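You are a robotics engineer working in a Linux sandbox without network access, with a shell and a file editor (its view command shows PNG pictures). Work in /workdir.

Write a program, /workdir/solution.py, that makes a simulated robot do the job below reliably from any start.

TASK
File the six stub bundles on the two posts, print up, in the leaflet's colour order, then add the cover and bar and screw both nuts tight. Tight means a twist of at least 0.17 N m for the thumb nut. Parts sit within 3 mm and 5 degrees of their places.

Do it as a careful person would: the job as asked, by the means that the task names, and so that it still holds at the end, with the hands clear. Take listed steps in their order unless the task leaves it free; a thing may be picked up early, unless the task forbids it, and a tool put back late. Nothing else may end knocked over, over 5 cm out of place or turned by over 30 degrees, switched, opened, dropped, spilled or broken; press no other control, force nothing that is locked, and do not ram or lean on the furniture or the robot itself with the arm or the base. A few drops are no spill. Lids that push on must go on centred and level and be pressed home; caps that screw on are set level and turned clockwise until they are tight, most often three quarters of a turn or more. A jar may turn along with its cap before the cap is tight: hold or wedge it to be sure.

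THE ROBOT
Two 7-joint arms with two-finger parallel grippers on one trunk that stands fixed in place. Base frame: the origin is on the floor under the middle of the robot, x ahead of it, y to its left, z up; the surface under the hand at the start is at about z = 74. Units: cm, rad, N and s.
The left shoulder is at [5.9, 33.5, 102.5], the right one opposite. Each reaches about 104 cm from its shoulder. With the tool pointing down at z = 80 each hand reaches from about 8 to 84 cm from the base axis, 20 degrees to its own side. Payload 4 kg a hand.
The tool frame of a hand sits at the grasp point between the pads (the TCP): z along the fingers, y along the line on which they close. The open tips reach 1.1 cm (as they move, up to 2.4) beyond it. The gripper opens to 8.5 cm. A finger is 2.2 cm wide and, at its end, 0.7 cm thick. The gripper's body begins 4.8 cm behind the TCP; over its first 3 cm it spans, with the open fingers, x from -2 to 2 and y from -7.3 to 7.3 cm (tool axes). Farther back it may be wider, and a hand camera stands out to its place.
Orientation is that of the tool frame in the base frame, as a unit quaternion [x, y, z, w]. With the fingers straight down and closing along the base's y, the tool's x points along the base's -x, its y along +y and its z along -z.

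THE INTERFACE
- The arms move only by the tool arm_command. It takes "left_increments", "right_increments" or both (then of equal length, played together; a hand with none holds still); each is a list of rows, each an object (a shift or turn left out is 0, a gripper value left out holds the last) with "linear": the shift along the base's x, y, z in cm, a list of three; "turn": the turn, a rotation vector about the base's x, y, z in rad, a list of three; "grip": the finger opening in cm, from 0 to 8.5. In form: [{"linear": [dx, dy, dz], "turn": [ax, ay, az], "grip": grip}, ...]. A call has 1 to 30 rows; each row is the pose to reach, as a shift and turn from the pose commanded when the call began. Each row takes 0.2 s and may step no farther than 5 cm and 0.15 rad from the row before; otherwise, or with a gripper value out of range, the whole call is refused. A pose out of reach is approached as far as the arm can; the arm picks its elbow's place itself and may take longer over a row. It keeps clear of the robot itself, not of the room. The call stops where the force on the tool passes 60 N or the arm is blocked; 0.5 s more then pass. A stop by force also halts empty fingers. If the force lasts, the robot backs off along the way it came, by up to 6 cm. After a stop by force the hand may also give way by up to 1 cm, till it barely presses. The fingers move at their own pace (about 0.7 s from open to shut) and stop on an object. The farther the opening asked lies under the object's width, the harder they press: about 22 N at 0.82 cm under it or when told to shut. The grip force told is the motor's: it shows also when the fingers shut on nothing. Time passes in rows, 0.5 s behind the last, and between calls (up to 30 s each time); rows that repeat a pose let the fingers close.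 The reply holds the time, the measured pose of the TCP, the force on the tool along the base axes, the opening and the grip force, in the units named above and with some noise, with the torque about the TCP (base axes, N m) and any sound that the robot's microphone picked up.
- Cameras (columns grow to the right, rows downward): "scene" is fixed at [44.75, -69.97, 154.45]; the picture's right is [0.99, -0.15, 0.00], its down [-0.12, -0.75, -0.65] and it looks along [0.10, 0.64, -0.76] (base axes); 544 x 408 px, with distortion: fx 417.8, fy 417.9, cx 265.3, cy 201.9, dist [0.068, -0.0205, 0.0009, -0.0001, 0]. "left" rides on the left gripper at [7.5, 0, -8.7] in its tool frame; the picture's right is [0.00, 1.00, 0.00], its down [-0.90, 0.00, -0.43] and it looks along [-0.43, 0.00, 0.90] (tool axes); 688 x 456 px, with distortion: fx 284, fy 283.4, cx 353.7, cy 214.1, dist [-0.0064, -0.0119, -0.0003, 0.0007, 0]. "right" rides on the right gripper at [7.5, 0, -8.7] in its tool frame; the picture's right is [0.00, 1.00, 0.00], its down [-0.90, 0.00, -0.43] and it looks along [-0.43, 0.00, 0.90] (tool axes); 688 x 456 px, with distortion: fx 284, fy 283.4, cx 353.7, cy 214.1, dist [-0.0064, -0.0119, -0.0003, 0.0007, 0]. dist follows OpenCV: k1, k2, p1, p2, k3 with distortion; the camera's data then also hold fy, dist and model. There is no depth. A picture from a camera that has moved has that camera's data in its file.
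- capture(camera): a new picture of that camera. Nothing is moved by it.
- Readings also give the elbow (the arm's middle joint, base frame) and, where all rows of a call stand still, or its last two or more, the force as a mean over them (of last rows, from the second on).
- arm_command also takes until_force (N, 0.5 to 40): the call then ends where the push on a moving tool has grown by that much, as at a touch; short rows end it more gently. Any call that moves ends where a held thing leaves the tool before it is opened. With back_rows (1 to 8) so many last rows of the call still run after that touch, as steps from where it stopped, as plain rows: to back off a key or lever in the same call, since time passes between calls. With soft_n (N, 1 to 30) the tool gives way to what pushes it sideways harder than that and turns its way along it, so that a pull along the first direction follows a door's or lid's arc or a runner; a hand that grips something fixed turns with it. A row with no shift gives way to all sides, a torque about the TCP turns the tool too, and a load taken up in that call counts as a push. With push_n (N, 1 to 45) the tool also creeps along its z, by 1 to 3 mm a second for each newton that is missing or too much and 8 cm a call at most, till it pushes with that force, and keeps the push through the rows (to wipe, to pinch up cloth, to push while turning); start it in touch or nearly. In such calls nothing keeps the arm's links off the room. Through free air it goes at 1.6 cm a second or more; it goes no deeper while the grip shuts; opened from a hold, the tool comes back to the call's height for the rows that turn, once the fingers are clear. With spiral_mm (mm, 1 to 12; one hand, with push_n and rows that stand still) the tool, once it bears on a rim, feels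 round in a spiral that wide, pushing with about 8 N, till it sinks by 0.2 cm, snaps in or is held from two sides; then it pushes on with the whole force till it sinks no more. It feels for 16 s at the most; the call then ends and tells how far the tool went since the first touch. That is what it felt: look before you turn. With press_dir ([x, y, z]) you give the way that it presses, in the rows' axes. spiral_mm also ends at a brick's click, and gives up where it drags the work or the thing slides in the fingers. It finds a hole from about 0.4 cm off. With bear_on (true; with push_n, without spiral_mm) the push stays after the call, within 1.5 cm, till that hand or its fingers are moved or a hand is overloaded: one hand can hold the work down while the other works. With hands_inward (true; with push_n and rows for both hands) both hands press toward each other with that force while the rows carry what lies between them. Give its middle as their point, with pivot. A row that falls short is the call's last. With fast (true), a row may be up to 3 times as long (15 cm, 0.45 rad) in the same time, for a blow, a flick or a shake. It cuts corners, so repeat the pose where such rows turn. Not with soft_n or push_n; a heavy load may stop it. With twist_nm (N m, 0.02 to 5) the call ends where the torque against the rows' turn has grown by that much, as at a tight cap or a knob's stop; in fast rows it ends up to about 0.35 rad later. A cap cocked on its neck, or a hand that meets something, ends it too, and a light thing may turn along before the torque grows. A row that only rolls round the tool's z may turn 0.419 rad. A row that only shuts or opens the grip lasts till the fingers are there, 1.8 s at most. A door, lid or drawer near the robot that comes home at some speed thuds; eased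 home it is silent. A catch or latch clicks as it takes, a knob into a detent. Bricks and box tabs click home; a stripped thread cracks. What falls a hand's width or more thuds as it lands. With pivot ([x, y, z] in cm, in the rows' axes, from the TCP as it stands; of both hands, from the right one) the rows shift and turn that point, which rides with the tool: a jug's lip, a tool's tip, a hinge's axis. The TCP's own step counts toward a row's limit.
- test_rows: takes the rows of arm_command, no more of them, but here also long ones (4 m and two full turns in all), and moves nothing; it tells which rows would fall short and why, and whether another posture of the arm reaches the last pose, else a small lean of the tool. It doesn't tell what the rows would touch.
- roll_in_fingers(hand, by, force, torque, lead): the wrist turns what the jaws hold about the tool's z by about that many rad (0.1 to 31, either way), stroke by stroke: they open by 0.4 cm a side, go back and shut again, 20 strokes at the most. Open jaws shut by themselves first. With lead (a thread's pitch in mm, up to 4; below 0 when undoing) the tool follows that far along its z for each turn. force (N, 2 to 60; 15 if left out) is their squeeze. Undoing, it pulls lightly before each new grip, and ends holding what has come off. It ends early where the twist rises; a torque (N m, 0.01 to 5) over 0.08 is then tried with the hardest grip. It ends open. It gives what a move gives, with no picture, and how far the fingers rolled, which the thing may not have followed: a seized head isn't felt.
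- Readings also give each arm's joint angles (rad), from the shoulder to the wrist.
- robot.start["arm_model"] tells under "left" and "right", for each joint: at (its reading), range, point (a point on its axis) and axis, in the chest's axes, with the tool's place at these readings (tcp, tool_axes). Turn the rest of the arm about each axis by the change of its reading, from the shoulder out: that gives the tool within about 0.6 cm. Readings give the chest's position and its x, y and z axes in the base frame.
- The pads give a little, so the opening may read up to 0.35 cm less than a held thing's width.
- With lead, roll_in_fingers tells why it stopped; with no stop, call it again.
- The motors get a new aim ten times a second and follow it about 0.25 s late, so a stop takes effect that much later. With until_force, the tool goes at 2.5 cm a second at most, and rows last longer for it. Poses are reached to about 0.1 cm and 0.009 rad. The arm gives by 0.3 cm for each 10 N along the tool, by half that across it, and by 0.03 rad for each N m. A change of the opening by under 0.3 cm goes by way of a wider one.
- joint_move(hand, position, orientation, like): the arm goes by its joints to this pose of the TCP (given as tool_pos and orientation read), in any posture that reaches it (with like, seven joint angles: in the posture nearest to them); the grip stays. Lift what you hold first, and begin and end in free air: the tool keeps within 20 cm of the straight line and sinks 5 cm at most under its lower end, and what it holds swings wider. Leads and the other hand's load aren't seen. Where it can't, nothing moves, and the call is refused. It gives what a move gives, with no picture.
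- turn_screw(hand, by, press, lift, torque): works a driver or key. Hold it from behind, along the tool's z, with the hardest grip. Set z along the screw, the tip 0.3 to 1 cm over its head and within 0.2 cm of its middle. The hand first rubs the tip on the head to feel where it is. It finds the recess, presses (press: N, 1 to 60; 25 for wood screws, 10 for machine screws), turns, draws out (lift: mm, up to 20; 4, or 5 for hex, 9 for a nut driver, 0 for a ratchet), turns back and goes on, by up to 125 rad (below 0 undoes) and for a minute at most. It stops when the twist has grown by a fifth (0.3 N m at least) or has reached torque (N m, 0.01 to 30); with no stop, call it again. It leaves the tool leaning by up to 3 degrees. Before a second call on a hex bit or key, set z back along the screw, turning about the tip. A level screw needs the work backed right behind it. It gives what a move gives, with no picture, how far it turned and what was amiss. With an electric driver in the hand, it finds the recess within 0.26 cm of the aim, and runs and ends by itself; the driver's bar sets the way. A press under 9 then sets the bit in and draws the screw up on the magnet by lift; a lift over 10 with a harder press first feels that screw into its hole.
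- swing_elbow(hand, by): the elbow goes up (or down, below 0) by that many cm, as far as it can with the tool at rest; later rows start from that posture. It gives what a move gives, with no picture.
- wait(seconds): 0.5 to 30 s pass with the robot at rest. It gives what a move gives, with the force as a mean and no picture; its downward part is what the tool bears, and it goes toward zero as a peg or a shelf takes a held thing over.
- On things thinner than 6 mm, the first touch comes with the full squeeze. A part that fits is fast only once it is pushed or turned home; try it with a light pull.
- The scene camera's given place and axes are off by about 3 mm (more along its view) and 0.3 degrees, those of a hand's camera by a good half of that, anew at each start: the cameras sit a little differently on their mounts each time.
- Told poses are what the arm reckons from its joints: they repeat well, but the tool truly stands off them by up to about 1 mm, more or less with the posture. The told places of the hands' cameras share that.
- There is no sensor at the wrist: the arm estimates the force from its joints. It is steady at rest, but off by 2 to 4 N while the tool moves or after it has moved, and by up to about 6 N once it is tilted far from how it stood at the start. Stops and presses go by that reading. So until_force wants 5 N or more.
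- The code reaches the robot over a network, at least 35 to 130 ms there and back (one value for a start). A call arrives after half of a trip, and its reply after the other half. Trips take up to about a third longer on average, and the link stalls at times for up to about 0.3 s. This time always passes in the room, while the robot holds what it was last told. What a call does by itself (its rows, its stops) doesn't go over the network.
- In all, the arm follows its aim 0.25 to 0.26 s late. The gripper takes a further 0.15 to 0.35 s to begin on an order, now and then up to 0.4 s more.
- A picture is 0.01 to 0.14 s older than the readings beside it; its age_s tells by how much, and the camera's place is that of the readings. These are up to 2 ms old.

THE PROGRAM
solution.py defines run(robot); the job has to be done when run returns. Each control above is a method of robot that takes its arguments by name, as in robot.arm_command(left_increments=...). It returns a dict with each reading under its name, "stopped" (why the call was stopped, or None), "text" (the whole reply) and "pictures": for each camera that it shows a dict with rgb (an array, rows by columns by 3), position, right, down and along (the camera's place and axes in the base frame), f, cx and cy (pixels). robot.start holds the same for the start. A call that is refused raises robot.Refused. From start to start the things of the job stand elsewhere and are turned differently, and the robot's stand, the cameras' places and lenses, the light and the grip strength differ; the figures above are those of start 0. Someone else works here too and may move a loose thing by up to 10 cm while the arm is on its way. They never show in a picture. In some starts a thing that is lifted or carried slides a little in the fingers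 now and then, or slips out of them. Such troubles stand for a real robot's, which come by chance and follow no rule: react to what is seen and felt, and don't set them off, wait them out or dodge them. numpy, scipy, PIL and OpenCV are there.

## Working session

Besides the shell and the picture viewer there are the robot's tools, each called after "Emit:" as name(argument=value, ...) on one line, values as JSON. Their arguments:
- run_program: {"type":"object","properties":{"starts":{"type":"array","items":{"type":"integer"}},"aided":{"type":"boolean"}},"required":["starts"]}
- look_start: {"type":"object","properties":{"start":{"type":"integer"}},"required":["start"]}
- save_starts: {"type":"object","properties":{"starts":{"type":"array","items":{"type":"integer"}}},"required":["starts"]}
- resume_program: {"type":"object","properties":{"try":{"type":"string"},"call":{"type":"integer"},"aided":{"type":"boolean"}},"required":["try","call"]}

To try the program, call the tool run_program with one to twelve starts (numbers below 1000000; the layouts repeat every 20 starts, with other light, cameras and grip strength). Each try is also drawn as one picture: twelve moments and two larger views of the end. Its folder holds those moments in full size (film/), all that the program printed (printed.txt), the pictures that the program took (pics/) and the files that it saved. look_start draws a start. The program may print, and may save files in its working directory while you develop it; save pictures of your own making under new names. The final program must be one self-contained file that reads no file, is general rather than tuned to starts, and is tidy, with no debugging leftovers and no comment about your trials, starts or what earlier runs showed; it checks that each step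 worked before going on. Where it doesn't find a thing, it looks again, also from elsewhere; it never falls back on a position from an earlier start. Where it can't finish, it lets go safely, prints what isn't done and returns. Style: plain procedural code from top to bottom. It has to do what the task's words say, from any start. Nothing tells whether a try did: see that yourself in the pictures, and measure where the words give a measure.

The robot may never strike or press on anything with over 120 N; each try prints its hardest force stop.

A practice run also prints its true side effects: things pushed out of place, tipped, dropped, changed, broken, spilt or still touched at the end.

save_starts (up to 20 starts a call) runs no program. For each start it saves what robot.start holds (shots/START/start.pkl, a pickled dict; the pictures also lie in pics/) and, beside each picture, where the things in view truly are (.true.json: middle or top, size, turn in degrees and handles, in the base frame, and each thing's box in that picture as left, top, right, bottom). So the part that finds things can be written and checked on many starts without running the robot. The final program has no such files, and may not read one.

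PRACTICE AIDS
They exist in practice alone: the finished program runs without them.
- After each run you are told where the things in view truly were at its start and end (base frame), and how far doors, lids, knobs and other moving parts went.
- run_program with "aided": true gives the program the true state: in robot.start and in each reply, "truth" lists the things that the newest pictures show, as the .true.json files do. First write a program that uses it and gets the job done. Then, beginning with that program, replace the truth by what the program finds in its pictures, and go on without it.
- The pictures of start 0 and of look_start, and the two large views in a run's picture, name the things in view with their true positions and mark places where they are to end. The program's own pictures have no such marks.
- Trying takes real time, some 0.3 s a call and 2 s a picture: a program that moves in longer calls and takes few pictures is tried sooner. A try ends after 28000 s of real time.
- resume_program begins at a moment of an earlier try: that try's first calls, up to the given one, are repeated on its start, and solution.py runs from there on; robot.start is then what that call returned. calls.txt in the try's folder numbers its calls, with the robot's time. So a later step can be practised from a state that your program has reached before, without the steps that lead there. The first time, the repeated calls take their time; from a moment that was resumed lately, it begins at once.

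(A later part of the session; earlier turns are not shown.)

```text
    . 383 screw_down>set_grip r [68.25, -10.56, 86.5] w1.05 g0 F[-0.4, 1.1, 0.4] Tz-0.06 q7=-0.02 1004.8s  
    . 384 screw_down>feel_down r [68.28, -10.54, 85.31] w1.05 g0 F[-0.9, 0.6, 2.1] Tz0.04 q7=-0.02 1007.4s stopped in row 8 (right hand): touch; the commanded pose now lies on the row's line, as far along as the tool got 
[384 1007s] felt 82.92 screw_down
    . 385 screw_down>rise r [68.32, -10.54, 86.65] w1.05 g0 F[-1.5, 0.6, 1.8] Tz-0.11 q7=-0.02 1008.4s  
Filed blue, yellow, orange, green, pink, purple, the cover and the bar; both nuts are tight.
    . 386 park>travel r [35.94, -49.08, 102.44] w1.05 g0 F[-0.5, -0.6, 0.6] Tz0.01 q7=0.02 1011.7s  
[386 1012s] END

start 105: the program ran to its end; ended at 1056 s after 369 calls; force stops 0; side effects: none; picture: runs/010_start105/film.png
truly, at the start (base frame, cm): two-post bill file middle [70.2, -7.8, 78.4], turned -24.0 degrees; blue stub bundle middle [66.2, -57.9, 74.4], turned -99.0 degrees; yellow stub bundle middle [65.5, 13.2, 74.4], turned -77.0 degrees; orange stub bundle middle [66.7, -33.9, 74.4], turned -85.0 degrees; green stub bundle middle [53.3, 34.9, 74.4], turned -1.0 degrees; pink stub bundle middle [50.6, 4.6, 74.4], turned -177.0 degrees; purple stub bundle middle [46.9, -17.1, 74.4], turned -74.0 degrees; red file cover middle [75.7, 16.8, 75.3], turned -89.0 degrees; clamp bar middle [82.8, 17.0, 75.4], turned -89.0 degrees; thumb nut middle [75.6, -22.5, 74.7], turned 55.0 degrees; thumb nut middle [77.2, -33.0, 74.7], turned 49.0 degrees
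truly, at the end (base frame, cm): two-post bill file middle [69.7, -7.6, 78.4], turned -22.0 degrees; blue stub bundle middle [69.8, -7.6, 75.8], turned -22.0 degrees; yellow stub bundle middle [69.8, -7.6, 76.7], turned -22.0 degrees; red file cover middle [69.7, -7.6, 80.9], turned -22.0 degrees; clamp bar middle [70.3, -6.1, 81.3], turned 157.0 degrees; thumb nut middle [67.1, -4.8, 82.2], turned -62.0 degrees
77 g0 F[1.6, -2.2, 0.1] Tz-0.03 q7=-0.34 1022.4s the twist at the wrist rose to the torque asked for 
       {'stopped': 'the twist at the wrist rose to the torque asked for', 'time_s': 1022.4, 'fingers rolled': 3.211, 'strokes': 5} [0.4, 0.12, -0.03]
    . 355 screw_tight>screw_down r [67.16, -4.75, 86.59] w3.77 g0 F[1.1, -2.3, 0.1] Tz-0.13 q7=0.01 1023.7s  
    . 356 screw_down>set_grip r [67.14, -4.76, 86.51] w0.92 g0 F[1.1, -2.6, 0.4] Tz-0.04 q7=0.00 1024.9s  
    . 357 screw_down>feel_down r [67.13, -4.76, 85.3] w0.92 g0 F[1.0, -2.3, 0.9] Tz0.00 q7=0.00 1027.3s stopped in row 8 (right hand): touch; the commanded pose now lies on the row's line, as far along as the tool got 
[357 1027s] felt 82.91 screw_down
    . 358 screw_down>rise r [67.12, -4.77, 86.66] w0.92 g0 F[2.6, -1.4, -0.7] Tz-0.15 q7=0.00 1028.4s  
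[358 1028s] =========== add_part 1
    . 359 screw_down>travel r [73.48, -7.38, 89.02] w6.03 g0 F[2.3, -2.0, 0.0] Tz-0.02 q7=0.01 1030.2s  
[360 1030s] fit_file (69.73 -7.49 75.47 y-22.4 t0.0) b0.66 moved 0.06 TRUE two-po [69.7, -7.6] top82.8 y-22.0 t0
    . 361 screw_down>travel r [73.49, -7.4, 86.73] w3.77 g0 F[1.9, -1.5, -0.3] Tz0.03 q7=-0.00 1031.5s  
    . 362 screw_tight>screw_down r [73.45, -7.29, 84.27] w3.77 g0 F[0.7, -1.1, 0.5] Tz0.06 q7=-0.00 1033.5s  
    . 363 screw_down>centre_on r [73.56, -7.35, 84.32] w3.77 g0 F[0.2, -1.8, 0.6] Tz0.05 q7=0.00 1034.5s  
    . 364 screw_tight>screw_down r [73.55, -7.35, 84.33] w3.64 g0 F[2.2, -2.2, -0.4] Tz-0.10 q7=-0.10 1046.2s the twist at the wrist rose to the torque asked for 
       {'stopped': 'the twist at the wrist rose to the torque asked for', 'time_s': 1046.2, 'fingers rolled': 0.035, 'strokes': 2} [0.32, 0.32, -0.1]
    . 365 screw_tight>screw_down r [73.49, -7.36, 86.44] w3.64 g0 F[0.6, -2.8, -1.8] Tz0.00 q7=0.00 1047.0s  
    . 366 screw_down>set_grip r [73.49, -7.35, 86.47] w0.92 g0 F[-0.1, -3.1, -0.6] Tz-0.04 q7=0.00 1048.4s  
    . 367 screw_down>feel_down r [73.48, -7.38, 85.3] w0.92 g0 F[0.4, -1.7, 1.2] Tz-0.04 q7=0.00 1051.1s stopped in row 8 (right hand): touch; the commanded pose now lies on the row's line, as far along as the tool got 
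[367 1051s] felt 82.88 screw_down
    . 368 screw_down>rise r [73.5, -7.32, 86.76] w0.92 g0 F[1.8, -2.5, 0.1] Tz-0.11 q7=0.00 1052.2s  
Filed blue, yellow, orange, green, pink, purple, the cover and the bar; both nuts are tight.
    . 369 park>travel r [35.95, -49.02, 102.49] w0.92 g0 F[1.2, -1.8, -0.6] Tz-0.17 q7=0.05 1056.0s  
[369 1056s] END

start 110: the program ran to its end; ended at 1046 s after 435 calls; force stops 0; side effects: none; picture: runs/010_start110/film.png
truly, at the start (base frame, cm): two-post bill file middle [69.8, -6.6, 78.4], turned -166.0 degrees; blue stub bundle middle [45.2, -21.8, 74.4], turned -86.0 degrees; yellow stub bundle middle [62.9, 14.8, 74.4], turned -91.0 degrees; orange stub bundle middle [75.6, -42.1, 74.4], turned -125.0 degrees; green stub bundle middle [63.1, 34.0, 74.4], turned -81.0 degrees; pink stub bundle middle [53.1, 7.7, 74.4], turned 100.0 degrees; purple stub bundle middle [62.8, -30.0, 74.4], turned -80.0 degrees; red file cover middle [71.7, 17.0, 75.3], turned -90.0 degrees; clamp bar middle [78.8, 17.0, 75.4], turned -90.0 degrees; thumb nut middle [76.9, 5.3, 74.7], turned 61.0 degrees; thumb nut middle [76.4, -24.3, 74.7], turned 97.0 degrees; cover rest middle [74.5, 17.0, 74.6], turned -90.0 degrees
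truly, at the end (base frame, cm): two-post bill file middle [69.8, -6.8, 78.4], turned -167.0 degrees; blue stub bundle middle [69.8, -6.8, 75.8], turned -167.0 degrees; yellow stub bundle middle [69.8, -6.7, 76.7], turned -167.0 degrees; orange stub bundle middle [69.8, -6.8, 77.6], turned -167.0 degrees; green stub bundle middle [69.8, -6.8, 78.5], turned -167.0 degrees; pink stub bundle middle [69.8, -6.8, 79.4], turned -167.0 degrees; purple stub bundle middle [69.7, -6.8, 80.3], turned -167.0 degrees; red file cover middle [69.7, -6.8, 80.9], turned -167.0 degrees; clamp bar middle [70.2, -8.3, 81.3], turned -167.0 degrees; thumb nut middle [66.7, -9.1, 82.2], turned 29.0 degrees; thumb nut middle [73.5, -7.5, 82.2], turned -16.0 degrees
84.23] w3.72 g0 F[1.6, -0.6, 0.0] Tz0.08 q7=-0.28 1012.8s the twist at the wrist rose to the torque asked for 
       {'stopped': 'the twist at the wrist rose to the torque asked for', 'time_s': 1012.8, 'fingers rolled': 0.209, 'strokes': 2} [0.15, 0.38, 0.08]
    . 420 screw_tight>screw_down r [73.49, -7.49, 86.44] w3.72 g0 F[1.4, -0.4, -0.1] Tz0.11 q7=0.00 1013.9s  
    . 421 screw_down>set_grip r [73.48, -7.49, 86.45] w1.04 g0 F[0.9, -0.2, 0.0] Tz0.07 q7=-0.00 1015.1s  
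    . 422 screw_down>feel_down r [73.43, -7.51, 85.36] w1.04 g0 F[0.3, -0.7, -1.2] Tz0.26 q7=-0.00 1017.7s stopped in row 8 (right hand): touch; the commanded pose now lies on the row's line, as far along as the tool got 
[422 1018s] felt 82.95 screw_down
    . 423 screw_down>rise r [73.48, -7.49, 86.66] w1.04 g0 F[0.4, -0.9, -1.3] Tz0.09 q7=-0.00 1018.6s  
[423 1019s] =========== add_part 1
    . 424 screw_down>travel r [66.62, -9.1, 88.99] w6.04 g0 F[2.7, -0.7, 0.7] Tz-0.02 q7=-0.03 1020.1s  
[425 1020s] fit_file (69.73 -6.73 75.39 y-167.0 t0.0) b0.92 moved 0.06 TRUE two-po [69.8, -6.8] top82.8 y-167.0 t0
    . 426 screw_down>travel r [66.7, -9.08, 86.78] w3.72 g0 F[0.3, 0.2, -0.1] Tz-0.10 q7=-0.02 1021.2s  
    . 427 screw_tight>screw_down r [66.74, -9.09, 84.23] w3.72 g0 F[0.1, 0.2, -1.1] Tz0.13 q7=-0.02 1023.1s  
    . 428 screw_down>centre_on r [66.69, -9.07, 84.34] w3.72 g0 F[0.4, -0.5, -1.4] Tz-0.10 q7=-0.03 1024.1s  
    . 429 screw_tight>screw_down r [66.73, -9.1, 84.38] w3.72 g0 F[0.7, -1.0, -0.8] Tz-0.08 q7=-0.29 1036.8s the twist at the wrist rose to the torque asked for 
       {'stopped': 'the twist at the wrist rose to the torque asked for', 'time_s': 1036.8, 'fingers rolled': 0.192, 'strokes': 2} [0.16, 0.26, -0.08]
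    . 430 screw_tight>screw_down r [66.71, -9.06, 86.52] w3.72 g0 F[0.9, -1.1, 0.5] Tz0.22 q7=-0.02 1037.9s  
    . 431 screw_down>set_grip r [66.7, -9.06, 86.51] w1.04 g0 F[1.5, -0.5, 0.4] Tz0.14 q7=-0.02 1039.1s  
    . 432 screw_down>feel_down r [66.71, -9.06, 85.33] w1.04 g0 F[-1.1, -1.5, 5.8] Tz0.15 q7=-0.02 1041.2s  
[432 1041s] felt 82.94 screw_down
    . 433 screw_down>rise r [66.66, -9.09, 86.1] w1.04 g0 F[0.4, 0.4, -0.7] Tz0.02 q7=-0.02 1042.2s  
Filed blue, yellow, orange, green, pink, purple, the cover and the bar; both nuts are tight.
    . 434 recover>rise r [66.7, -9.06, 86.71] w1.04 g0 F[1.3, -0.6, 0.2] Tz-0.08 q7=-0.02 1043.2s  
    . 435 park>travel r [36.0, -48.97, 102.53] w1.04 g0 F[0.6, 0.0, 0.4] Tz-0.03 q7=0.02 1046.3s  
[435 1046s] END

start 115: the program ran to its end; ended at 1055 s after 385 calls; force stops 0; side effects: none; picture: runs/010_start115/film.png
truly, at the start (base frame, cm): two-post bill file middle [70.7, 3.2, 78.4], turned 30.0 degrees; blue stub bundle middle [43.0, -29.0, 74.4], turned 164.0 degrees; yellow stub bundle middle [74.1, 35.8, 74.4], turned -171.0 degrees; orange stub bundle middle [70.1, -23.5, 74.4], turned 65.0 degrees; green stub bundle middle [43.7, 28.1, 74.4], turned 166.0 degrees; pink stub bundle middle [48.0, 14.0, 74.4], turned -166.0 degrees; purple stub bundle middle [47.7, -7.4, 74.4], turned 14.0 degrees; red file cover middle [73.6, 21.5, 75.3], turned -103.0 degrees; clamp bar middle [80.5, 20.0, 75.4], turned -103.0 degrees; thumb nut middle [58.4, -15.4, 74.7], turned 135.0 degrees; thumb nut middle [59.1, -31.7, 74.7], turned 175.0 degrees; cover rest middle [76.3, 20.9, 74.6], turned -103.0 degrees
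truly, at the end (base frame, cm): two-post bill file middle [70.6, 3.2, 78.4], turned 29.0 degrees; blue stub bundle middle [70.6, 3.2, 75.8], turned 29.0 degrees; yellow stub bundle middle [70.6, 3.2, 76.7], turned 30.0 degrees; orange stub bundle middle [70.6, 3.2, 77.6], turned 29.0 degrees; green stub bundle middle [70.7, 3.2, 78.5], turned 29.0 degrees; pink stub bundle middle [70.7, 3.2, 79.4], turned 30.0 degrees; purple stub bundle middle [70.6, 3.2, 80.3], turned 29.0 degrees; red file cover middle [70.6, 3.2, 80.9], turned 29.0 degrees; clamp bar middle [69.8, 4.5, 81.3], turned -151.0 degrees; thumb nut middle [66.8, 2.9, 82.2], turned 45.0 degrees; thumb nut middle [72.9, 6.3, 82.2], turned 108.0 degrees
w_down l [66.74, 2.98, 84.3] w3.60 g0 F[1.2, 0.0, 0.5] Tz0.06 q7=0.07 1019.4s the twist at the wrist rose to the torque asked for 
       {'stopped': 'the twist at the wrist rose to the torque asked for', 'time_s': 1019.4, 'fingers rolled': 0.035, 'strokes': 2} [-0.14, 0.26, 0.06]
    . 371 screw_tight>screw_down l [66.75, 2.97, 86.44] w3.60 g0 F[1.2, -0.1, -0.4] Tz0.09 q7=0.01 1020.2s  
    . 372 screw_down>set_grip l [66.78, 2.96, 86.47] w1.00 g0 F[1.0, -0.4, 0.0] Tz0.10 q7=0.01 1021.4s  
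    . 373 screw_down>feel_down l [66.79, 2.98, 85.35] w1.00 g0 F[1.5, 0.7, 1.5] Tz0.14 q7=0.01 1024.0s stopped in row 8 (left hand): touch; the commanded pose now lies on the row's line, as far along as the tool got 
[373 1024s] felt 82.96 screw_down
    . 374 screw_down>rise l [66.78, 2.97, 86.63] w1.00 g0 F[0.2, 0.0, -0.6] Tz0.03 q7=0.01 1025.0s  
[374 1025s] =========== add_part 1
    . 375 screw_down>travel l [72.78, 6.41, 89.01] w6.04 g0 F[0.8, -1.1, 0.1] Tz-0.11 q7=0.00 1026.8s  
[376 1027s] fit_file (70.63 3.27 75.39 y29.3 t0.0) b0.86 moved 0.06 TRUE two-po [70.6, 3.2] top82.8 y29.0 t0
    . 377 screw_down>travel l [72.81, 6.39, 86.7] w3.72 g0 F[1.2, -0.2, 0.6] Tz-0.03 q7=0.01 1028.1s  
    . 378 screw_tight>screw_down l [72.92, 6.34, 84.38] w3.72 g0 F[1.0, -0.7, 2.0] Tz-0.01 q7=0.01 1030.2s  
    . 379 screw_down>centre_on l [72.88, 6.35, 84.3] w3.72 g0 F[1.7, -0.5, 1.6] Tz-0.05 q7=0.01 1031.3s  
    . 380 screw_tight>screw_down l [72.91, 6.34, 84.33] w3.72 g0 F[1.3, -0.6, 1.2] Tz0.01 q7=0.51 1044.6s the twist at the wrist rose to the torque asked for 
       {'stopped': 'the twist at the wrist rose to the torque asked for', 'time_s': 1044.6, 'fingers rolled': 0.384, 'strokes': 2} [-0.03, 0.29, 0.01]
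    . 381 screw_tight>screw_down l [72.9, 6.43, 86.49] w3.72 g0 F[2.2, -1.2, -0.2] Tz0.00 q7=0.00 1046.1s  
    . 382 screw_down>set_grip l [72.89, 6.43, 86.49] w1.04 g0 F[2.2, -1.3, -0.1] Tz0.06 q7=0.00 1047.5s  
    . 383 screw_down>feel_down l [72.84, 6.4, 85.33] w1.04 g0 F[2.1, -0.1, 1.7] Tz0.24 q7=0.00 1050.0s stopped in row 8 (left hand): touch; the commanded pose now lies on the row's line, as far along as the tool got 
[383 1050s] felt 82.93 screw_down
    . 384 screw_down>rise l [72.85, 6.42, 86.71] w1.04 g0 F[1.0, -0.3, -0.4] Tz0.09 q7=0.00 1051.0s  
Filed blue, yellow, orange, green, pink, purple, the cover and the bar; both nuts are tight.
    . 385 park>travel l [35.99, 49.04, 102.43] w1.04 g0 F[1.9, -0.4, -0.7] Tz0.13 q7=0.06 1054.8s  
[385 1055s] END

start 100: the program ran to its end; ended at 886 s after 572 calls; force stops 0; side effects: none; picture: runs/010_start100/film.png
truly, at the start (base frame, cm): two-post bill file middle [45.7, 3.1, 78.4], turned -161.0 degrees; blue stub bundle middle [71.0, -33.0, 74.4], turned 55.0 degrees; yellow stub bundle middle [62.5, 14.0, 74.4], turned -92.0 degrees; orange stub bundle middle [67.6, -3.7, 74.4], turned -120.0 degrees; green stub bundle middle [49.3, 31.9, 74.4], turned -165.0 degrees; pink stub bundle middle [45.5, 17.7, 74.4], turned 13.0 degrees; purple stub bundle middle [46.7, -33.9, 74.4], turned 32.0 degrees; red file cover middle [77.8, 19.4, 75.3], turned -117.0 degrees; clamp bar middle [84.1, 16.1, 75.4], turned -117.0 degrees; thumb nut middle [76.9, 5.0, 74.7], turned -15.0 degrees; thumb nut middle [55.8, -9.2, 74.7], turned 117.0 degrees
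truly, at the end (base frame, cm): two-post bill file middle [45.7, 3.1, 78.4], turned -161.0 degrees; blue stub bundle middle [45.7, 3.1, 75.8], turned -160.0 degrees; yellow stub bundle middle [45.7, 3.2, 76.7], turned -161.0 degrees; orange stub bundle middle [45.6, 3.1, 77.6], turned -161.0 degrees; green stub bundle middle [45.7, 3.1, 78.5], turned -161.0 degrees; pink stub bundle middle [45.2, 4.6, 79.4], turned -161.0 degrees; purple stub bundle middle [45.0, 4.4, 80.3], turned -161.0 degrees; red file cover middle [45.1, 4.6, 80.9], turned -160.0 degrees; clamp bar middle [45.7, 3.1, 81.3], turned -160.0 degrees; thumb nut middle [42.4, 1.8, 82.3], turned -17.0 degrees; thumb nut middle [49.9, -5.0, 74.7], turned 91.0 degrees
.5s  
    . 556 close_on>set_grip l [46.47, 22.58, 76.98] w2.48 g24 F[0.9, -1.1, 1.7] Tz-0.20 q7=0.15 814.9s  
    . 557 carry>pick_up l [46.45, 22.58, 80.43] w2.48 g24 F[2.3, -0.2, 2.0] Tz-0.24 q7=0.11 816.0s  
[557 816s] TURN OVER second nut
    . 558 turn_over>travel l [50.01, 5.0, 95.1] w2.48 g24 F[-0.5, 1.1, 1.6] Tz-0.28 q7=-0.35 818.1s  
    . 559 turn_over>travel l [50.04, 0.05, 95.0] w2.48 g24 F[3.0, -1.0, -0.9] Tz-0.68 q7=1.30 821.3s  
    . 560 turn_over>travel r [50.03, -10.7, 95.11] w5.31 g0 F[2.9, -1.0, 0.9] Tz0.37 q7=2.85 824.8s  
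    . 561 turn_over>travel r [50.03, -4.68, 95.09] w5.31 g0 F[2.8, 0.0, 1.5] Tz0.29 q7=2.86 826.1s  
    . 562 close_on>set_grip r [49.92, -4.66, 95.08] w2.48 g24 F[0.0, -0.7, 1.3] Tz0.25 q7=2.86 827.5s  
    . 563 turn_over>set_grip l [50.02, -0.01, 94.94] w8.53 g0 F[2.8, -1.4, 0.9] Tz-0.72 q7=1.30 829.1s  
    . 564 turn_over>travel l [50.0, 8.01, 94.84] w8.53 g0 F[3.0, -0.8, 0.4] Tz-0.59 q7=1.27 830.3s  
    . 565 park>travel l [35.98, 49.0, 102.5] w8.53 g0 F[-1.4, 1.2, -0.1] Tz-0.27 q7=1.31 834.5s  
    . 566 turn_over>travel r [49.97, -5.06, 94.91] w2.48 g23 F[-0.3, -2.3, 0.1] Tz0.02 q7=0.05 840.2s  
    . 567 turn_over>travel r [49.98, -5.0, 95.01] w2.48 g24 F[-1.3, -2.2, -0.5] Tz-0.06 q7=-0.18 841.3s  
second nut: there is no free place to set it down
second nut: there is no free place to set it down
second nut: there is no free place to set it down
second nut: there is no free place to set it down
second nut: there is no free place to set it down
second nut: there is no free place to set it down
second nut: there is no free place to set it down
second nut: there is no free place to set it down
second nut: there is no free place to set it down
Stopped: second nut could not be put on the file. Not on the file: second nut. Nuts not tight: 2.
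standing back: there is no free place to set it down
    . 568 stand_back r [49.98, -5.04, 84.64] w2.48 g24 F[-0.8, -1.0, 0.3] Tz0.18 q7=-0.10 876.3s  
    . 569 stand_back r [49.92, -4.99, 77.2] w2.48 g24 F[-0.4, -0.6, 2.9] Tz0.02 q7=-0.04 880.4s stopped in row 17 (right hand): touch; the commanded pose now lies on the row's line, as far along as the tool got 
    . 570 let_go>set_grip r [49.92, -4.98, 77.2] w3.80 g0 F[-0.4, -1.0, 1.2] Tz0.06 q7=-0.04 882.1s  
    . 571 recover>rise r [49.98, -4.99, 86.67] w3.80 g0 F[-0.6, -1.2, 0.8] Tz0.00 q7=-0.13 883.3s  
    . 572 park>travel r [35.99, -49.03, 102.46] w3.80 g0 F[-0.5, -0.9, 0.5] Tz-0.01 q7=0.14 886.4s  
[572 886s] END

start 103: the program ran to its end; ended at 1445 s after 671 calls; force stops 0; side effects: none; picture: runs/010_start103/film.png
truly, at the start (base frame, cm): two-post bill file middle [41.0, 14.6, 78.4], turned -171.0 degrees; blue stub bundle middle [43.4, -36.0, 74.4], turned 14.0 degrees; yellow stub bundle middle [71.8, 33.7, 74.4], turned -170.0 degrees; orange stub bundle middle [66.8, -18.9, 74.4], turned -36.0 degrees; green stub bundle middle [54.5, 34.2, 74.4], turned -79.0 degrees; pink stub bundle middle [44.9, -4.2, 74.4], turned -11.0 degrees; purple stub bundle middle [45.8, -16.4, 74.4], turned -152.0 degrees; red file cover middle [66.2, 16.4, 75.3], turned -81.0 degrees; clamp bar middle [73.2, 17.5, 75.4], turned -81.0 degrees; thumb nut middle [58.2, 8.8, 74.7], turned -89.0 degrees; thumb nut middle [63.0, -40.7, 74.7], turned 135.0 degrees
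truly, at the end (base frame, cm): two-post bill file middle [41.0, 14.5, 78.4], turned -171.0 degrees; blue stub bundle middle [41.1, 14.6, 75.8], turned -170.0 degrees; yellow stub bundle middle [41.1, 14.6, 76.7], turned -171.0 degrees; orange stub bundle middle [41.1, 14.5, 77.6], turned -171.0 degrees; green stub bundle middle [41.0, 14.4, 78.5], turned -171.0 degrees; pink stub bundle middle [41.0, 14.5, 79.4], turned -171.0 degrees; purple stub bundle middle [41.0, 14.5, 80.3], turned -171.0 degrees; red file cover middle [41.0, 14.4, 80.9], turned -171.0 degrees; clamp bar middle [41.3, 12.9, 81.3], turned 9.0 degrees; thumb nut middle [44.7, 13.5, 82.2], turned -67.0 degrees; thumb nut middle [37.8, 12.4, 82.2], turned -4.0 degrees
'the twist at the wrist rose to the torque asked for', 'time_s': 1411.6, 'fingers rolled': 0.035, 'strokes': 2} [-0.12, -0.26, 0.07]
    . 656 screw_tight>screw_down r [44.6, 13.45, 86.53] w3.51 g0 F[-0.7, 0.1, 1.9] Tz-0.05 q7=-0.10 1412.3s  
    . 657 screw_down>set_grip r [44.64, 13.49, 86.43] w1.04 g0 F[-1.1, 1.3, 2.1] Tz0.05 q7=-0.10 1413.7s  
    . 658 screw_down>feel_down r [44.66, 13.49, 85.36] w1.04 g0 F[-2.3, -0.9, 3.9] Tz0.06 q7=-0.10 1415.9s stopped in row 8 (right hand): touch; the commanded pose now lies on the row's line, as far along as the tool got 
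[658 1416s] felt 82.96 screw_down
    . 659 screw_down>rise r [44.65, 13.53, 86.66] w1.04 g0 F[-1.0, 0.7, 3.1] Tz-0.21 q7=-0.10 1416.8s  
[659 1417s] =========== add_part 1
    . 660 screw_down>travel r [37.74, 12.42, 89.03] w6.03 g0 F[0.3, 1.0, 1.1] Tz0.02 q7=-0.11 1418.8s  
[661 1419s] fit_file (41.06 14.56 75.40 y-171.1 t0.0) b0.71 moved 0.13 TRUE two-po [41.0, 14.5] top82.8 y-171.0 t0
    . 662 screw_down>travel r [37.88, 12.44, 86.79] w3.72 g0 F[-0.1, 0.2, 2.3] Tz-0.03 q7=-0.12 1419.9s  
    . 663 screw_tight>screw_down r [37.84, 12.45, 84.28] w3.72 g0 F[-0.1, 0.6, 2.6] Tz-0.04 q7=-0.13 1421.9s  
    . 664 screw_down>centre_on r [37.82, 12.42, 84.26] w3.72 g0 F[-0.5, 1.1, 2.1] Tz0.06 q7=-0.13 1422.9s  
    . 665 screw_down>centre_on r [37.82, 12.43, 84.3] w3.72 g0 F[-0.5, -0.1, 2.4] Tz-0.06 q7=-0.12 1423.8s  
    . 666 screw_tight>screw_down r [37.79, 12.42, 84.31] w3.64 g0 F[-2.4, -0.1, 1.4] Tz-0.11 q7=-0.17 1436.2s the twist at the wrist rose to the torque asked for 
       {'stopped': 'the twist at the wrist rose to the torque asked for', 'time_s': 1436.2, 'fingers rolled': 0.035, 'strokes': 2} [0.12, -0.4, -0.11]
    . 667 screw_tight>screw_down r [37.86, 12.45, 86.55] w3.64 g0 F[-0.9, -1.3, 0.9] Tz-0.11 q7=-0.12 1437.0s  
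    . 668 screw_down>set_grip r [37.83, 12.46, 86.48] w1.04 g0 F[-0.6, -1.2, 1.8] Tz-0.01 q7=-0.13 1438.3s  
    . 669 screw_down>feel_down r [37.86, 12.41, 85.34] w1.04 g0 F[0.8, -0.8, 3.5] Tz0.08 q7=-0.13 1440.6s stopped in row 8 (right hand): touch; the commanded pose now lies on the row's line, as far along as the tool got 
[669 1441s] felt 82.95 screw_down
    . 670 screw_down>rise r [37.85, 12.47, 86.62] w1.04 g0 F[1.2, 0.0, 1.7] Tz-0.05 q7=-0.12 1441.5s  
Filed blue, yellow, orange, green, pink, purple, the cover and the bar; both nuts are tight.
    . 671 park>travel r [35.86, -48.99, 102.51] w1.04 g0 F[0.5, 0.9, 2.1] Tz0.01 q7=-0.06 1445.3s  
[671 1445s] END

start 107: the program ran to its end; ended at 1173 s after 548 calls; force stops 0; side effects: none; picture: runs/010_start107/film.png
truly, at the start (base frame, cm): two-post bill file middle [61.5, -5.6, 78.4], turned -81.0 degrees; blue stub bundle middle [41.0, -38.1, 74.4], turned 6.0 degrees; yellow stub bundle middle [61.2, 13.8, 74.4], turned -81.0 degrees; orange stub bundle middle [48.6, -1.9, 74.4], turned -97.0 degrees; green stub bundle middle [70.3, 39.8, 74.4], turned 52.0 degrees; pink stub bundle middle [41.2, 32.6, 74.4], turned 3.0 degrees; purple stub bundle middle [37.7, -20.5, 74.4], turned 4.0 degrees; red file cover middle [72.1, 22.1, 75.3], turned -98.0 degrees; clamp bar middle [79.1, 21.1, 75.4], turned -98.0 degrees; thumb nut middle [51.7, -22.3, 74.7], turned -142.0 degrees; thumb nut middle [61.2, -19.1, 74.7], turned -61.0 degrees; cover rest middle [74.8, 21.7, 74.6], turned -98.0 degrees
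truly, at the end (base frame, cm): two-post bill file middle [61.6, -5.6, 78.4], turned -81.0 degrees; blue stub bundle middle [61.6, -5.5, 75.8], turned -82.0 degrees; yellow stub bundle middle [61.5, -5.6, 76.7], turned -81.0 degrees; orange stub bundle middle [61.6, -5.6, 77.6], turned -81.0 degrees; green stub bundle middle [61.6, -5.6, 78.5], turned -81.0 degrees; pink stub bundle middle [61.6, -5.6, 79.4], turned -81.0 degrees; purple stub bundle middle [61.6, -5.6, 80.3], turned -81.0 degrees; red file cover middle [61.5, -5.5, 80.9], turned -81.0 degrees; clamp bar middle [63.1, -5.3, 81.3], turned -82.0 degrees; thumb nut middle [62.7, -1.9, 82.2], turned 115.0 degrees; thumb nut middle [63.7, -8.8, 82.2], turned 109.0 degrees
     {'stopped': 'the twist at the wrist rose to the torque asked for', 'time_s': 1138.5, 'fingers rolled': 0.716, 'strokes': 2} [-0.29, -0.13, 0.2]
    . 533 screw_tight>screw_down r [62.67, -1.9, 86.57] w3.71 g0 F[0.0, -0.7, -0.4] Tz-0.01 q7=-0.04 1139.8s  
    . 534 screw_down>set_grip r [62.66, -1.89, 86.55] w1.05 g0 F[-0.2, -0.3, -0.1] Tz-0.05 q7=-0.04 1141.2s  
    . 535 screw_down>feel_down r [62.67, -1.91, 85.38] w1.05 g0 F[-0.1, 0.7, 0.4] Tz0.18 q7=-0.04 1143.7s stopped in row 8 (right hand): touch; the commanded pose now lies on the row's line, as far along as the tool got 
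[535 1144s] felt 82.99 screw_down
    . 536 screw_down>rise r [62.65, -1.82, 86.64] w1.05 g0 F[1.5, 1.1, -0.6] Tz0.01 q7=-0.04 1144.6s  
[536 1145s] =========== add_part 1
    . 537 screw_down>travel r [63.66, -8.8, 89.09] w5.98 g0 F[2.0, -0.6, 1.5] Tz0.02 q7=-0.04 1146.3s  
[538 1146s] fit_file (61.54 -5.53 75.42 y-81.1 t0.0) b0.63 moved 0.07 TRUE two-po [61.6, -5.6] top82.8 y-81.0 t0
    . 539 screw_down>travel r [63.73, -8.75, 86.76] w3.81 g0 F[-0.4, 1.3, 1.0] Tz0.10 q7=-0.04 1147.4s  
    . 540 screw_tight>screw_down r [63.59, -8.72, 84.29] w3.81 g0 F[1.8, 1.7, 0.2] Tz0.17 q7=-0.04 1149.4s  
    . 541 screw_down>centre_on r [63.6, -8.71, 84.31] w3.81 g0 F[1.5, 1.5, 0.3] Tz0.19 q7=-0.04 1150.3s  
    . 542 screw_down>centre_on r [63.68, -8.74, 84.26] w3.81 g0 F[1.0, 0.7, -0.4] Tz0.13 q7=-0.04 1151.3s  
    . 543 screw_tight>screw_down r [63.68, -8.75, 84.24] w3.71 g0 F[1.2, 0.1, 3.1] Tz0.15 q7=-0.47 1164.4s the twist at the wrist rose to the torque asked for 
       {'stopped': 'the twist at the wrist rose to the torque asked for', 'time_s': 1164.4, 'fingers rolled': 0.384, 'strokes': 2} [-0.19, 0.08, 0.15]
    . 544 screw_tight>screw_down r [63.68, -8.81, 86.5] w3.71 g0 F[0.6, 0.6, 0.2] Tz-0.01 q7=-0.03 1165.8s  
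    . 545 screw_down>set_grip r [63.69, -8.83, 86.51] w1.05 g0 F[0.1, 1.7, 0.9] Tz0.00 q7=-0.04 1166.9s  
    . 546 screw_down>feel_down r [63.73, -8.78, 85.35] w1.05 g0 F[-0.4, -0.5, 1.4] Tz0.12 q7=-0.04 1169.3s stopped in row 8 (right hand): touch; the commanded pose now lies on the row's line, as far along as the tool got 
[546 1169s] felt 82.96 screw_down
    . 547 screw_down>rise r [63.69, -8.8, 86.71] w1.05 g0 F[0.4, 0.2, 0.5] Tz-0.01 q7=-0.04 1170.2s  
Filed blue, yellow, orange, green, pink, purple, the cover and the bar; both nuts are tight.
    . 548 park>travel r [35.97, -48.99, 102.45] w1.05 g0 F[0.9, 1.1, 0.9] Tz0.13 q7=0.01 1173.4s  
[548 1173s] END

start 113: the program ran to its end; ended at 1459 s after 881 calls; force stops 0; side effects: none; picture: runs/010_start113/film.png
truly, at the start (base frame, cm): two-post bill file middle [63.9, 3.2, 78.4], turned -118.0 degrees; blue stub bundle middle [50.3, -29.5, 74.4], turned -42.0 degrees; yellow stub bundle middle [64.0, 24.9, 74.4], turned -95.0 degrees; orange stub bundle middle [70.8, -24.1, 74.4], turned -90.0 degrees; green stub bundle middle [58.2, 37.2, 74.4], turned -180.0 degrees; pink stub bundle middle [45.4, 20.5, 74.4], turned -87.0 degrees; purple stub bundle middle [47.4, -3.0, 74.4], turned 89.0 degrees; red file cover middle [73.2, 26.4, 75.3], turned -83.0 degrees; clamp bar middle [80.3, 27.3, 75.4], turned -83.0 degrees; thumb nut middle [57.7, -18.2, 74.7], turned -88.0 degrees; thumb nut middle [62.2, -29.0, 74.7], turned -163.0 degrees
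truly, at the end (base frame, cm): two-post bill file middle [63.9, 3.2, 78.4], turned -118.0 degrees; blue stub bundle middle [64.0, 3.3, 75.8], turned -118.0 degrees; yellow stub bundle middle [64.0, 3.3, 76.7], turned -118.0 degrees; orange stub bundle middle [64.0, 3.2, 77.6], turned -118.0 degrees; green stub bundle middle [63.9, 3.2, 78.5], turned -118.0 degrees; pink stub bundle middle [61.7, 0.2, 81.3], turned -118.0 degrees; purple stub bundle middle [72.1, -7.9, 74.4], turned -120.0 degrees; red file cover middle [73.2, 26.4, 75.3], turned -83.0 degrees; clamp bar middle [80.3, 27.3, 75.4], turned -83.0 degrees
asp purple right [72.04 -7.97 76.03] lean [ 0. -0.  0.] yaw -120 0.0s
[865 1432s] ink 0.287
    . 866 pick_up>travel r [72.04, -7.96, 77.78] w6.89 g0 F[0.2, 2.4, 1.7] Tz0.14 q7=0.64 1433.6s  
    . 867 carry>pick_up r [72.0, -7.98, 75.64] w6.93 g0 F[-0.8, 1.2, 1.7] Tz0.20 q7=0.64 1436.5s stopped in row 10 (right hand): touch; the commanded pose now lies on the row's line, as far along as the tool got 
    . 868 carry>pick_up r [72.11, -7.97, 76.08] w6.93 g0 F[-0.2, 1.3, 0.4] Tz0.10 q7=0.65 1437.3s  
    . 869 close_on>set_grip r [72.05, -7.98, 76.03] w5.61 g32 F[0.3, 1.7, 0.4] Tz0.06 q7=0.65 1438.5s  
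[870 1438s] fit_load purple held [-0.04 -0.12  1.  ] [-0.4  -0.34  0.11] (71.93 -7.95 75.03 y-119.6 t0.2) TRUE purple [72.0, -7.8] top74.9 y-120.0 t0
    . 871 carry>pick_up r [72.01, -8.0, 79.44] w5.61 g32 F[-0.1, 1.6, 0.6] Tz0.12 q7=0.66 1440.1s  
    . 872 look_beside_load>travel r [52.95, 6.17, 86.69] w5.61 g32 F[-0.4, 1.4, -1.2] Tz0.05 q7=0.31 1443.3s  
[873 1443s] fit_load purple held [-0.04 -0.11  1.  ] [-0.58 -0.44  0.05] (52.83 6.19 85.69 y-118.2 t0.4) TRUE purple [52.8, 6.3] top85.6 y-118.0 t0
[873 1443s] fit_file (63.32 3.48 75.43 y-118.7 t0.0) b0.35 moved 0.75 TRUE two-po [63.9, 3.2] top82.8 y-118.0 t0
    . 874 look_beside_load>travel r [72.37, -4.37, 86.69] w5.61 g32 F[-1.1, 1.8, 0.3] Tz0.20 q7=0.65 1445.5s  
[875 1446s] fit_load purple held [-0.04 -0.12  0.98] [-0.55 -0.29  0.04] (72.26 -4.32 85.71 y-118.3 t2.0) TRUE purple [72.3, -4.2] top85.9 y-119.0 t2
[875 1446s] fit_file (64.46 2.85 75.45 y-116.8 t0.0) b0.45 moved 0.92 TRUE two-po [63.9, 3.2] top82.8 y-118.0 t0
purple: the file is not where it was
Stopped: purple could not be put on the file. Not on the file: purple, cover, bar, first nut, second nut. Nuts not tight: 2.
    . 876 put_down>travel r [72.17, -8.09, 79.13] w5.61 g32 F[0.4, 0.1, 0.7] Tz0.10 q7=0.65 1447.8s  
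    . 877 recover>put_down r [72.15, -8.01, 76.03] w5.61 g32 F[-0.2, 2.6, 1.4] Tz0.37 q7=0.65 1450.7s stopped in row 10 (right hand): touch; the commanded pose now lies on the row's line, as far along as the tool got 
    . 878 let_go>set_grip r [72.14, -8.01, 76.03] w6.93 g0 F[0.0, 3.0, 1.2] Tz0.36 q7=0.65 1451.9s  
    . 879 recover>put_down r [72.1, -8.02, 80.01] w6.93 g0 F[0.7, 0.2, -0.2] Tz0.10 q7=0.65 1452.9s  
    . 880 park>rise r [72.03, -8.01, 86.55] w6.93 g0 F[0.0, 0.9, 1.9] Tz0.09 q7=0.66 1455.0s  
    . 881 park>travel r [35.95, -49.01, 102.42] w6.93 g0 F[0.0, 2.1, 0.5] Tz0.18 q7=0.67 1458.6s  
[881 1459s] END

start 116: the program ran to its end; ended at 1425 s after 630 calls; force stops 0; side effects: none; picture: runs/010_start116/film.png
truly, at the start (base frame, cm): two-post bill file middle [48.3, -14.7, 78.4], turned 55.0 degrees; blue stub bundle middle [51.1, -43.3, 74.4], turned 85.0 degrees; yellow stub bundle middle [61.3, 13.0, 74.4], turned -101.0 degrees; orange stub bundle middle [75.6, -33.5, 74.4], turned -67.0 degrees; green stub bundle middle [60.2, 37.4, 74.4], turned 179.0 degrees; pink stub bundle middle [42.3, 7.0, 74.4], turned -151.0 degrees; purple stub bundle middle [66.3, -8.5, 74.4], turned -117.0 degrees; red file cover middle [71.0, 19.9, 75.3], turned -93.0 degrees; clamp bar middle [78.1, 19.5, 75.4], turned -93.0 degrees; thumb nut middle [62.8, -24.2, 74.7], turned -136.0 degrees; thumb nut middle [58.2, -35.6, 74.7], turned -118.0 degrees
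truly, at the end (base frame, cm): two-post bill file middle [48.3, -14.7, 78.4], turned 56.0 degrees; blue stub bundle middle [48.4, -14.7, 75.8], turned 56.0 degrees; yellow stub bundle middle [48.3, -14.6, 76.7], turned 56.0 degrees; orange stub bundle middle [48.4, -14.6, 77.6], turned 56.0 degrees; green stub bundle middle [48.2, -14.7, 78.5], turned 56.0 degrees; pink stub bundle middle [48.3, -14.8, 79.4], turned 56.0 degrees; purple stub bundle middle [48.3, -14.6, 80.3], turned 56.0 degrees; red file cover middle [48.3, -14.7, 80.9], turned 55.0 degrees; clamp bar middle [47.0, -13.9, 81.3], turned -125.0 degrees; thumb nut middle [48.9, -10.9, 82.2], turned 82.0 degrees; thumb nut middle [45.0, -16.7, 82.2], turned 152.0 degrees
wist at the wrist rose to the torque asked for', 'time_s': 1391.5, 'fingers rolled': 0.384, 'strokes': 2} [-0.04, -0.13, 0.11]
    . 615 screw_tight>screw_down r [44.86, -16.72, 86.53] w3.77 g0 F[0.2, -1.2, -0.2] Tz0.10 q7=-0.02 1392.8s  
    . 616 screw_down>set_grip r [44.87, -16.72, 86.53] w1.03 g0 F[0.0, -0.7, -0.4] Tz0.12 q7=-0.02 1394.5s  
    . 617 screw_down>feel_down r [44.91, -16.72, 85.34] w1.03 g0 F[-0.7, 0.6, 0.5] Tz0.17 q7=-0.02 1396.8s stopped in row 8 (right hand): touch; the commanded pose now lies on the row's line, as far along as the tool got 
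[617 1397s] felt 82.95 screw_down
    . 618 screw_down>rise r [44.87, -16.72, 86.67] w1.03 g0 F[0.5, -0.6, -1.3] Tz0.16 q7=-0.02 1397.8s  
[618 1398s] =========== add_part 1
    . 619 screw_down>travel r [48.72, -10.93, 89.0] w6.00 g0 F[0.9, -1.2, -2.2] Tz0.11 q7=-0.03 1399.0s  
[620 1399s] fit_file (48.18 -14.66 75.40 y55.6 t0.0) b0.70 moved 0.09 TRUE two-po [48.3, -14.7] top82.8 y56.0 t0
    . 621 screw_down>travel r [48.89, -10.9, 86.75] w3.72 g0 F[0.8, 0.2, 0.2] Tz0.02 q7=-0.03 1400.2s  
    . 622 screw_tight>screw_down r [48.89, -10.79, 84.27] w3.72 g0 F[0.1, 0.5, -1.3] Tz0.00 q7=-0.05 1402.2s  
    . 623 screw_down>centre_on r [48.76, -10.87, 84.27] w3.72 g0 F[1.3, 0.0, -1.1] Tz0.02 q7=-0.05 1403.2s  
    . 624 screw_down>centre_on r [48.88, -10.88, 84.29] w3.72 g0 F[0.5, -0.7, -0.4] Tz-0.02 q7=-0.03 1404.2s  
    . 625 screw_tight>screw_down r [48.94, -10.89, 84.33] w3.77 g0 F[0.5, -0.8, -1.8] Tz0.14 q7=-0.24 1416.7s the twist at the wrist rose to the torque asked for 
       {'stopped': 'the twist at the wrist rose to the torque asked for', 'time_s': 1416.7, 'fingers rolled': 0.209, 'strokes': 2} [0.05, 0.1, 0.14]
    . 626 screw_tight>screw_down r [48.86, -10.88, 86.54] w3.77 g0 F[-0.1, 0.2, -1.7] Tz0.09 q7=-0.04 1417.7s  
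    . 627 screw_down>set_grip r [48.85, -10.9, 86.52] w1.03 g0 F[0.2, -0.5, -2.2] Tz0.12 q7=-0.04 1418.9s  
    . 628 screw_down>feel_down r [48.87, -10.91, 85.3] w1.03 g0 F[0.4, -0.4, 0.7] Tz0.07 q7=-0.04 1421.2s stopped in row 8 (right hand): touch; the commanded pose now lies on the row's line, as far along as the tool got 
[628 1421s] felt 82.91 screw_down
    . 629 screw_down>rise r [48.88, -10.92, 86.66] w1.03 g0 F[-0.1, -0.5, -2.0] Tz0.03 q7=-0.04 1422.2s  
Filed blue, yellow, orange, green, pink, purple, the cover and the bar; both nuts are tight.
    . 630 park>travel r [35.93, -48.98, 102.47] w1.03 g0 F[0.7, 0.8, -1.4] Tz0.07 q7=0.02 1425.0s  
[630 1425s] END

start 117: the program ran to its end; ended at 3043 s after 934 calls; force stops 0; side effects: none; picture: runs/010_start117/film.png
truly, at the start (base frame, cm): two-post bill file middle [62.6, 6.4, 78.4], turned -175.0 degrees; blue stub bundle middle [75.3, -17.0, 74.4], turned -91.0 degrees; yellow stub bundle middle [62.1, 21.6, 74.4], turned -87.0 degrees; orange stub bundle middle [46.9, 4.3, 74.4], turned 102.0 degrees; green stub bundle middle [48.8, 43.9, 74.4], turned 115.0 degrees; pink stub bundle middle [47.0, 22.6, 74.4], turned -96.0 degrees; purple stub bundle middle [53.2, -8.9, 74.4], turned 6.0 degrees; red file cover middle [73.1, 29.9, 75.3], turned -64.0 degrees; clamp bar middle [79.4, 33.0, 75.4], turned -64.0 degrees; thumb nut middle [77.7, -32.1, 74.7], turned -98.0 degrees; thumb nut middle [69.9, 18.3, 74.7], turned -72.0 degrees
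truly, at the end (base frame, cm): two-post bill file middle [62.6, 6.4, 78.4], turned -175.0 degrees; blue stub bundle middle [62.5, 6.4, 75.8], turned -176.0 degrees; yellow stub bundle middle [62.5, 6.4, 76.7], turned -176.0 degrees; orange stub bundle middle [62.6, 6.3, 77.6], turned -175.0 degrees; green stub bundle middle [62.6, 6.3, 78.5], turned -175.0 degrees; pink stub bundle middle [62.6, 6.3, 79.4], turned -175.0 degrees; red file cover middle [62.5, 6.3, 80.9], turned -175.0 degrees; clamp bar middle [62.8, 4.8, 81.3], turned 5.0 degrees; thumb nut middle [68.6, -2.0, 74.7], turned 86.0 degrees; thumb nut middle [66.2, 5.1, 82.2], turned -154.0 degrees
look_at>travel l [59.92, 7.76, 88.53] w8.53 g0 F[1.1, 2.2, -0.5] Tz-0.03 q7=-0.03 2748.1s  
[917 2748s] sighting file (62.62 6.51 75.44 y-175.0 t0.0) 0.3s
    . 918 screw_down>travel l [59.39, 4.76, 89.08] w6.05 g0 F[0.2, 1.9, -0.4] Tz0.23 q7=-0.02 2750.4s  
[919 2750s] fit_file (62.75 6.55 75.44 y-174.9 t0.0) b0.80 moved 0.13 TRUE two-po [62.6, 6.4] top82.8 y-175.0 t0
    . 920 screw_down>travel l [59.4, 4.64, 86.79] w3.71 g0 F[-0.1, 1.8, -1.2] Tz0.23 q7=-0.02 2752.1s  
    . 921 screw_tight>screw_down l [59.43, 4.72, 84.74] w3.71 g0 F[-0.1, 1.5, -0.8] Tz0.23 q7=-0.02 2753.9s  
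    . 922 screw_down>centre_on l [59.43, 4.6, 84.76] w3.71 g0 F[0.3, 1.6, -0.3] Tz0.14 q7=-0.02 2754.9s  
    . 923 screw_down>centre_on l [59.45, 4.61, 84.75] w3.71 g0 F[0.6, 2.5, -1.2] Tz0.18 q7=-0.02 2755.9s  
    . 924 screw_down>centre_on l [59.39, 4.67, 84.78] w3.71 g0 F[1.5, 1.5, -0.8] Tz0.04 q7=-0.02 2756.9s  
    . 925 screw_tight>screw_down l [59.37, 4.7, 84.66] w1.30 g0 F[0.7, 2.5, 0.5] Tz-0.04 q7=2.75 2819.2s  
       {'stopped': None, 'time_s': 2819.2, 'fingers rolled': 15.708, 'strokes': 6} [-0.19, 0.22, -0.04]
    . 926 screw_tight>screw_down l [59.47, 4.6, 84.59] w1.30 g0 F[1.2, 2.5, 0.1] Tz0.13 q7=2.75 2887.0s  
       {'stopped': None, 'time_s': 2887.0, 'fingers rolled': 12.758, 'strokes': 7} [-0.2, 0.22, 0.13]
    . 927 screw_tight>screw_down l [59.29, 4.67, 84.5] w1.30 g0 F[0.8, 2.3, -1.6] Tz0.09 q7=2.76 2957.8s  
       {'stopped': None, 'time_s': 2957.8, 'fingers rolled': 15.708, 'strokes': 6} [-0.35, 0.15, 0.09]
    . 928 screw_tight>screw_down l [59.29, 4.64, 84.44] w1.30 g0 F[0.8, 2.4, -1.0] Tz0.10 q7=2.75 3029.1s  
       {'stopped': None, 'time_s': 3029.1, 'fingers rolled': 15.708, 'strokes': 6} [-0.36, 0.37, 0.1]
    . 929 screw_tight>screw_down l [59.42, 4.58, 86.36] w1.30 g0 F[0.7, 2.9, 0.1] Tz0.14 q7=0.22 3033.9s  
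    . 930 screw_tight>screw_down l [59.44, 4.68, 86.48] w1.30 g0 F[0.8, 1.8, 0.6] Tz0.19 q7=-0.02 3034.9s  
    . 931 screw_down>set_grip l [59.42, 4.63, 86.5] w1.01 g0 F[0.2, 1.3, 0.7] Tz0.12 q7=-0.02 3036.2s  
    . 932 screw_down>feel_down l [59.35, 4.62, 84.73] w1.01 g0 F[2.6, 1.3, 0.4] Tz0.19 q7=-0.02 3038.4s  
[932 3038s] felt 82.33 screw_down
    . 933 screw_down>rise l [59.34, 4.63, 86.76] w1.01 g0 F[-0.5, 1.9, -1.8] Tz0.09 q7=-0.02 3039.4s  
Stopped: a nut did not come tight. Not on the file: nothing. Nuts not tight: 1.
    . 934 park>travel l [36.02, 49.0, 102.49] w1.01 g0 F[1.2, 1.1, 0.9] Tz0.11 q7=0.04 3042.8s  
[934 3043s] END
```

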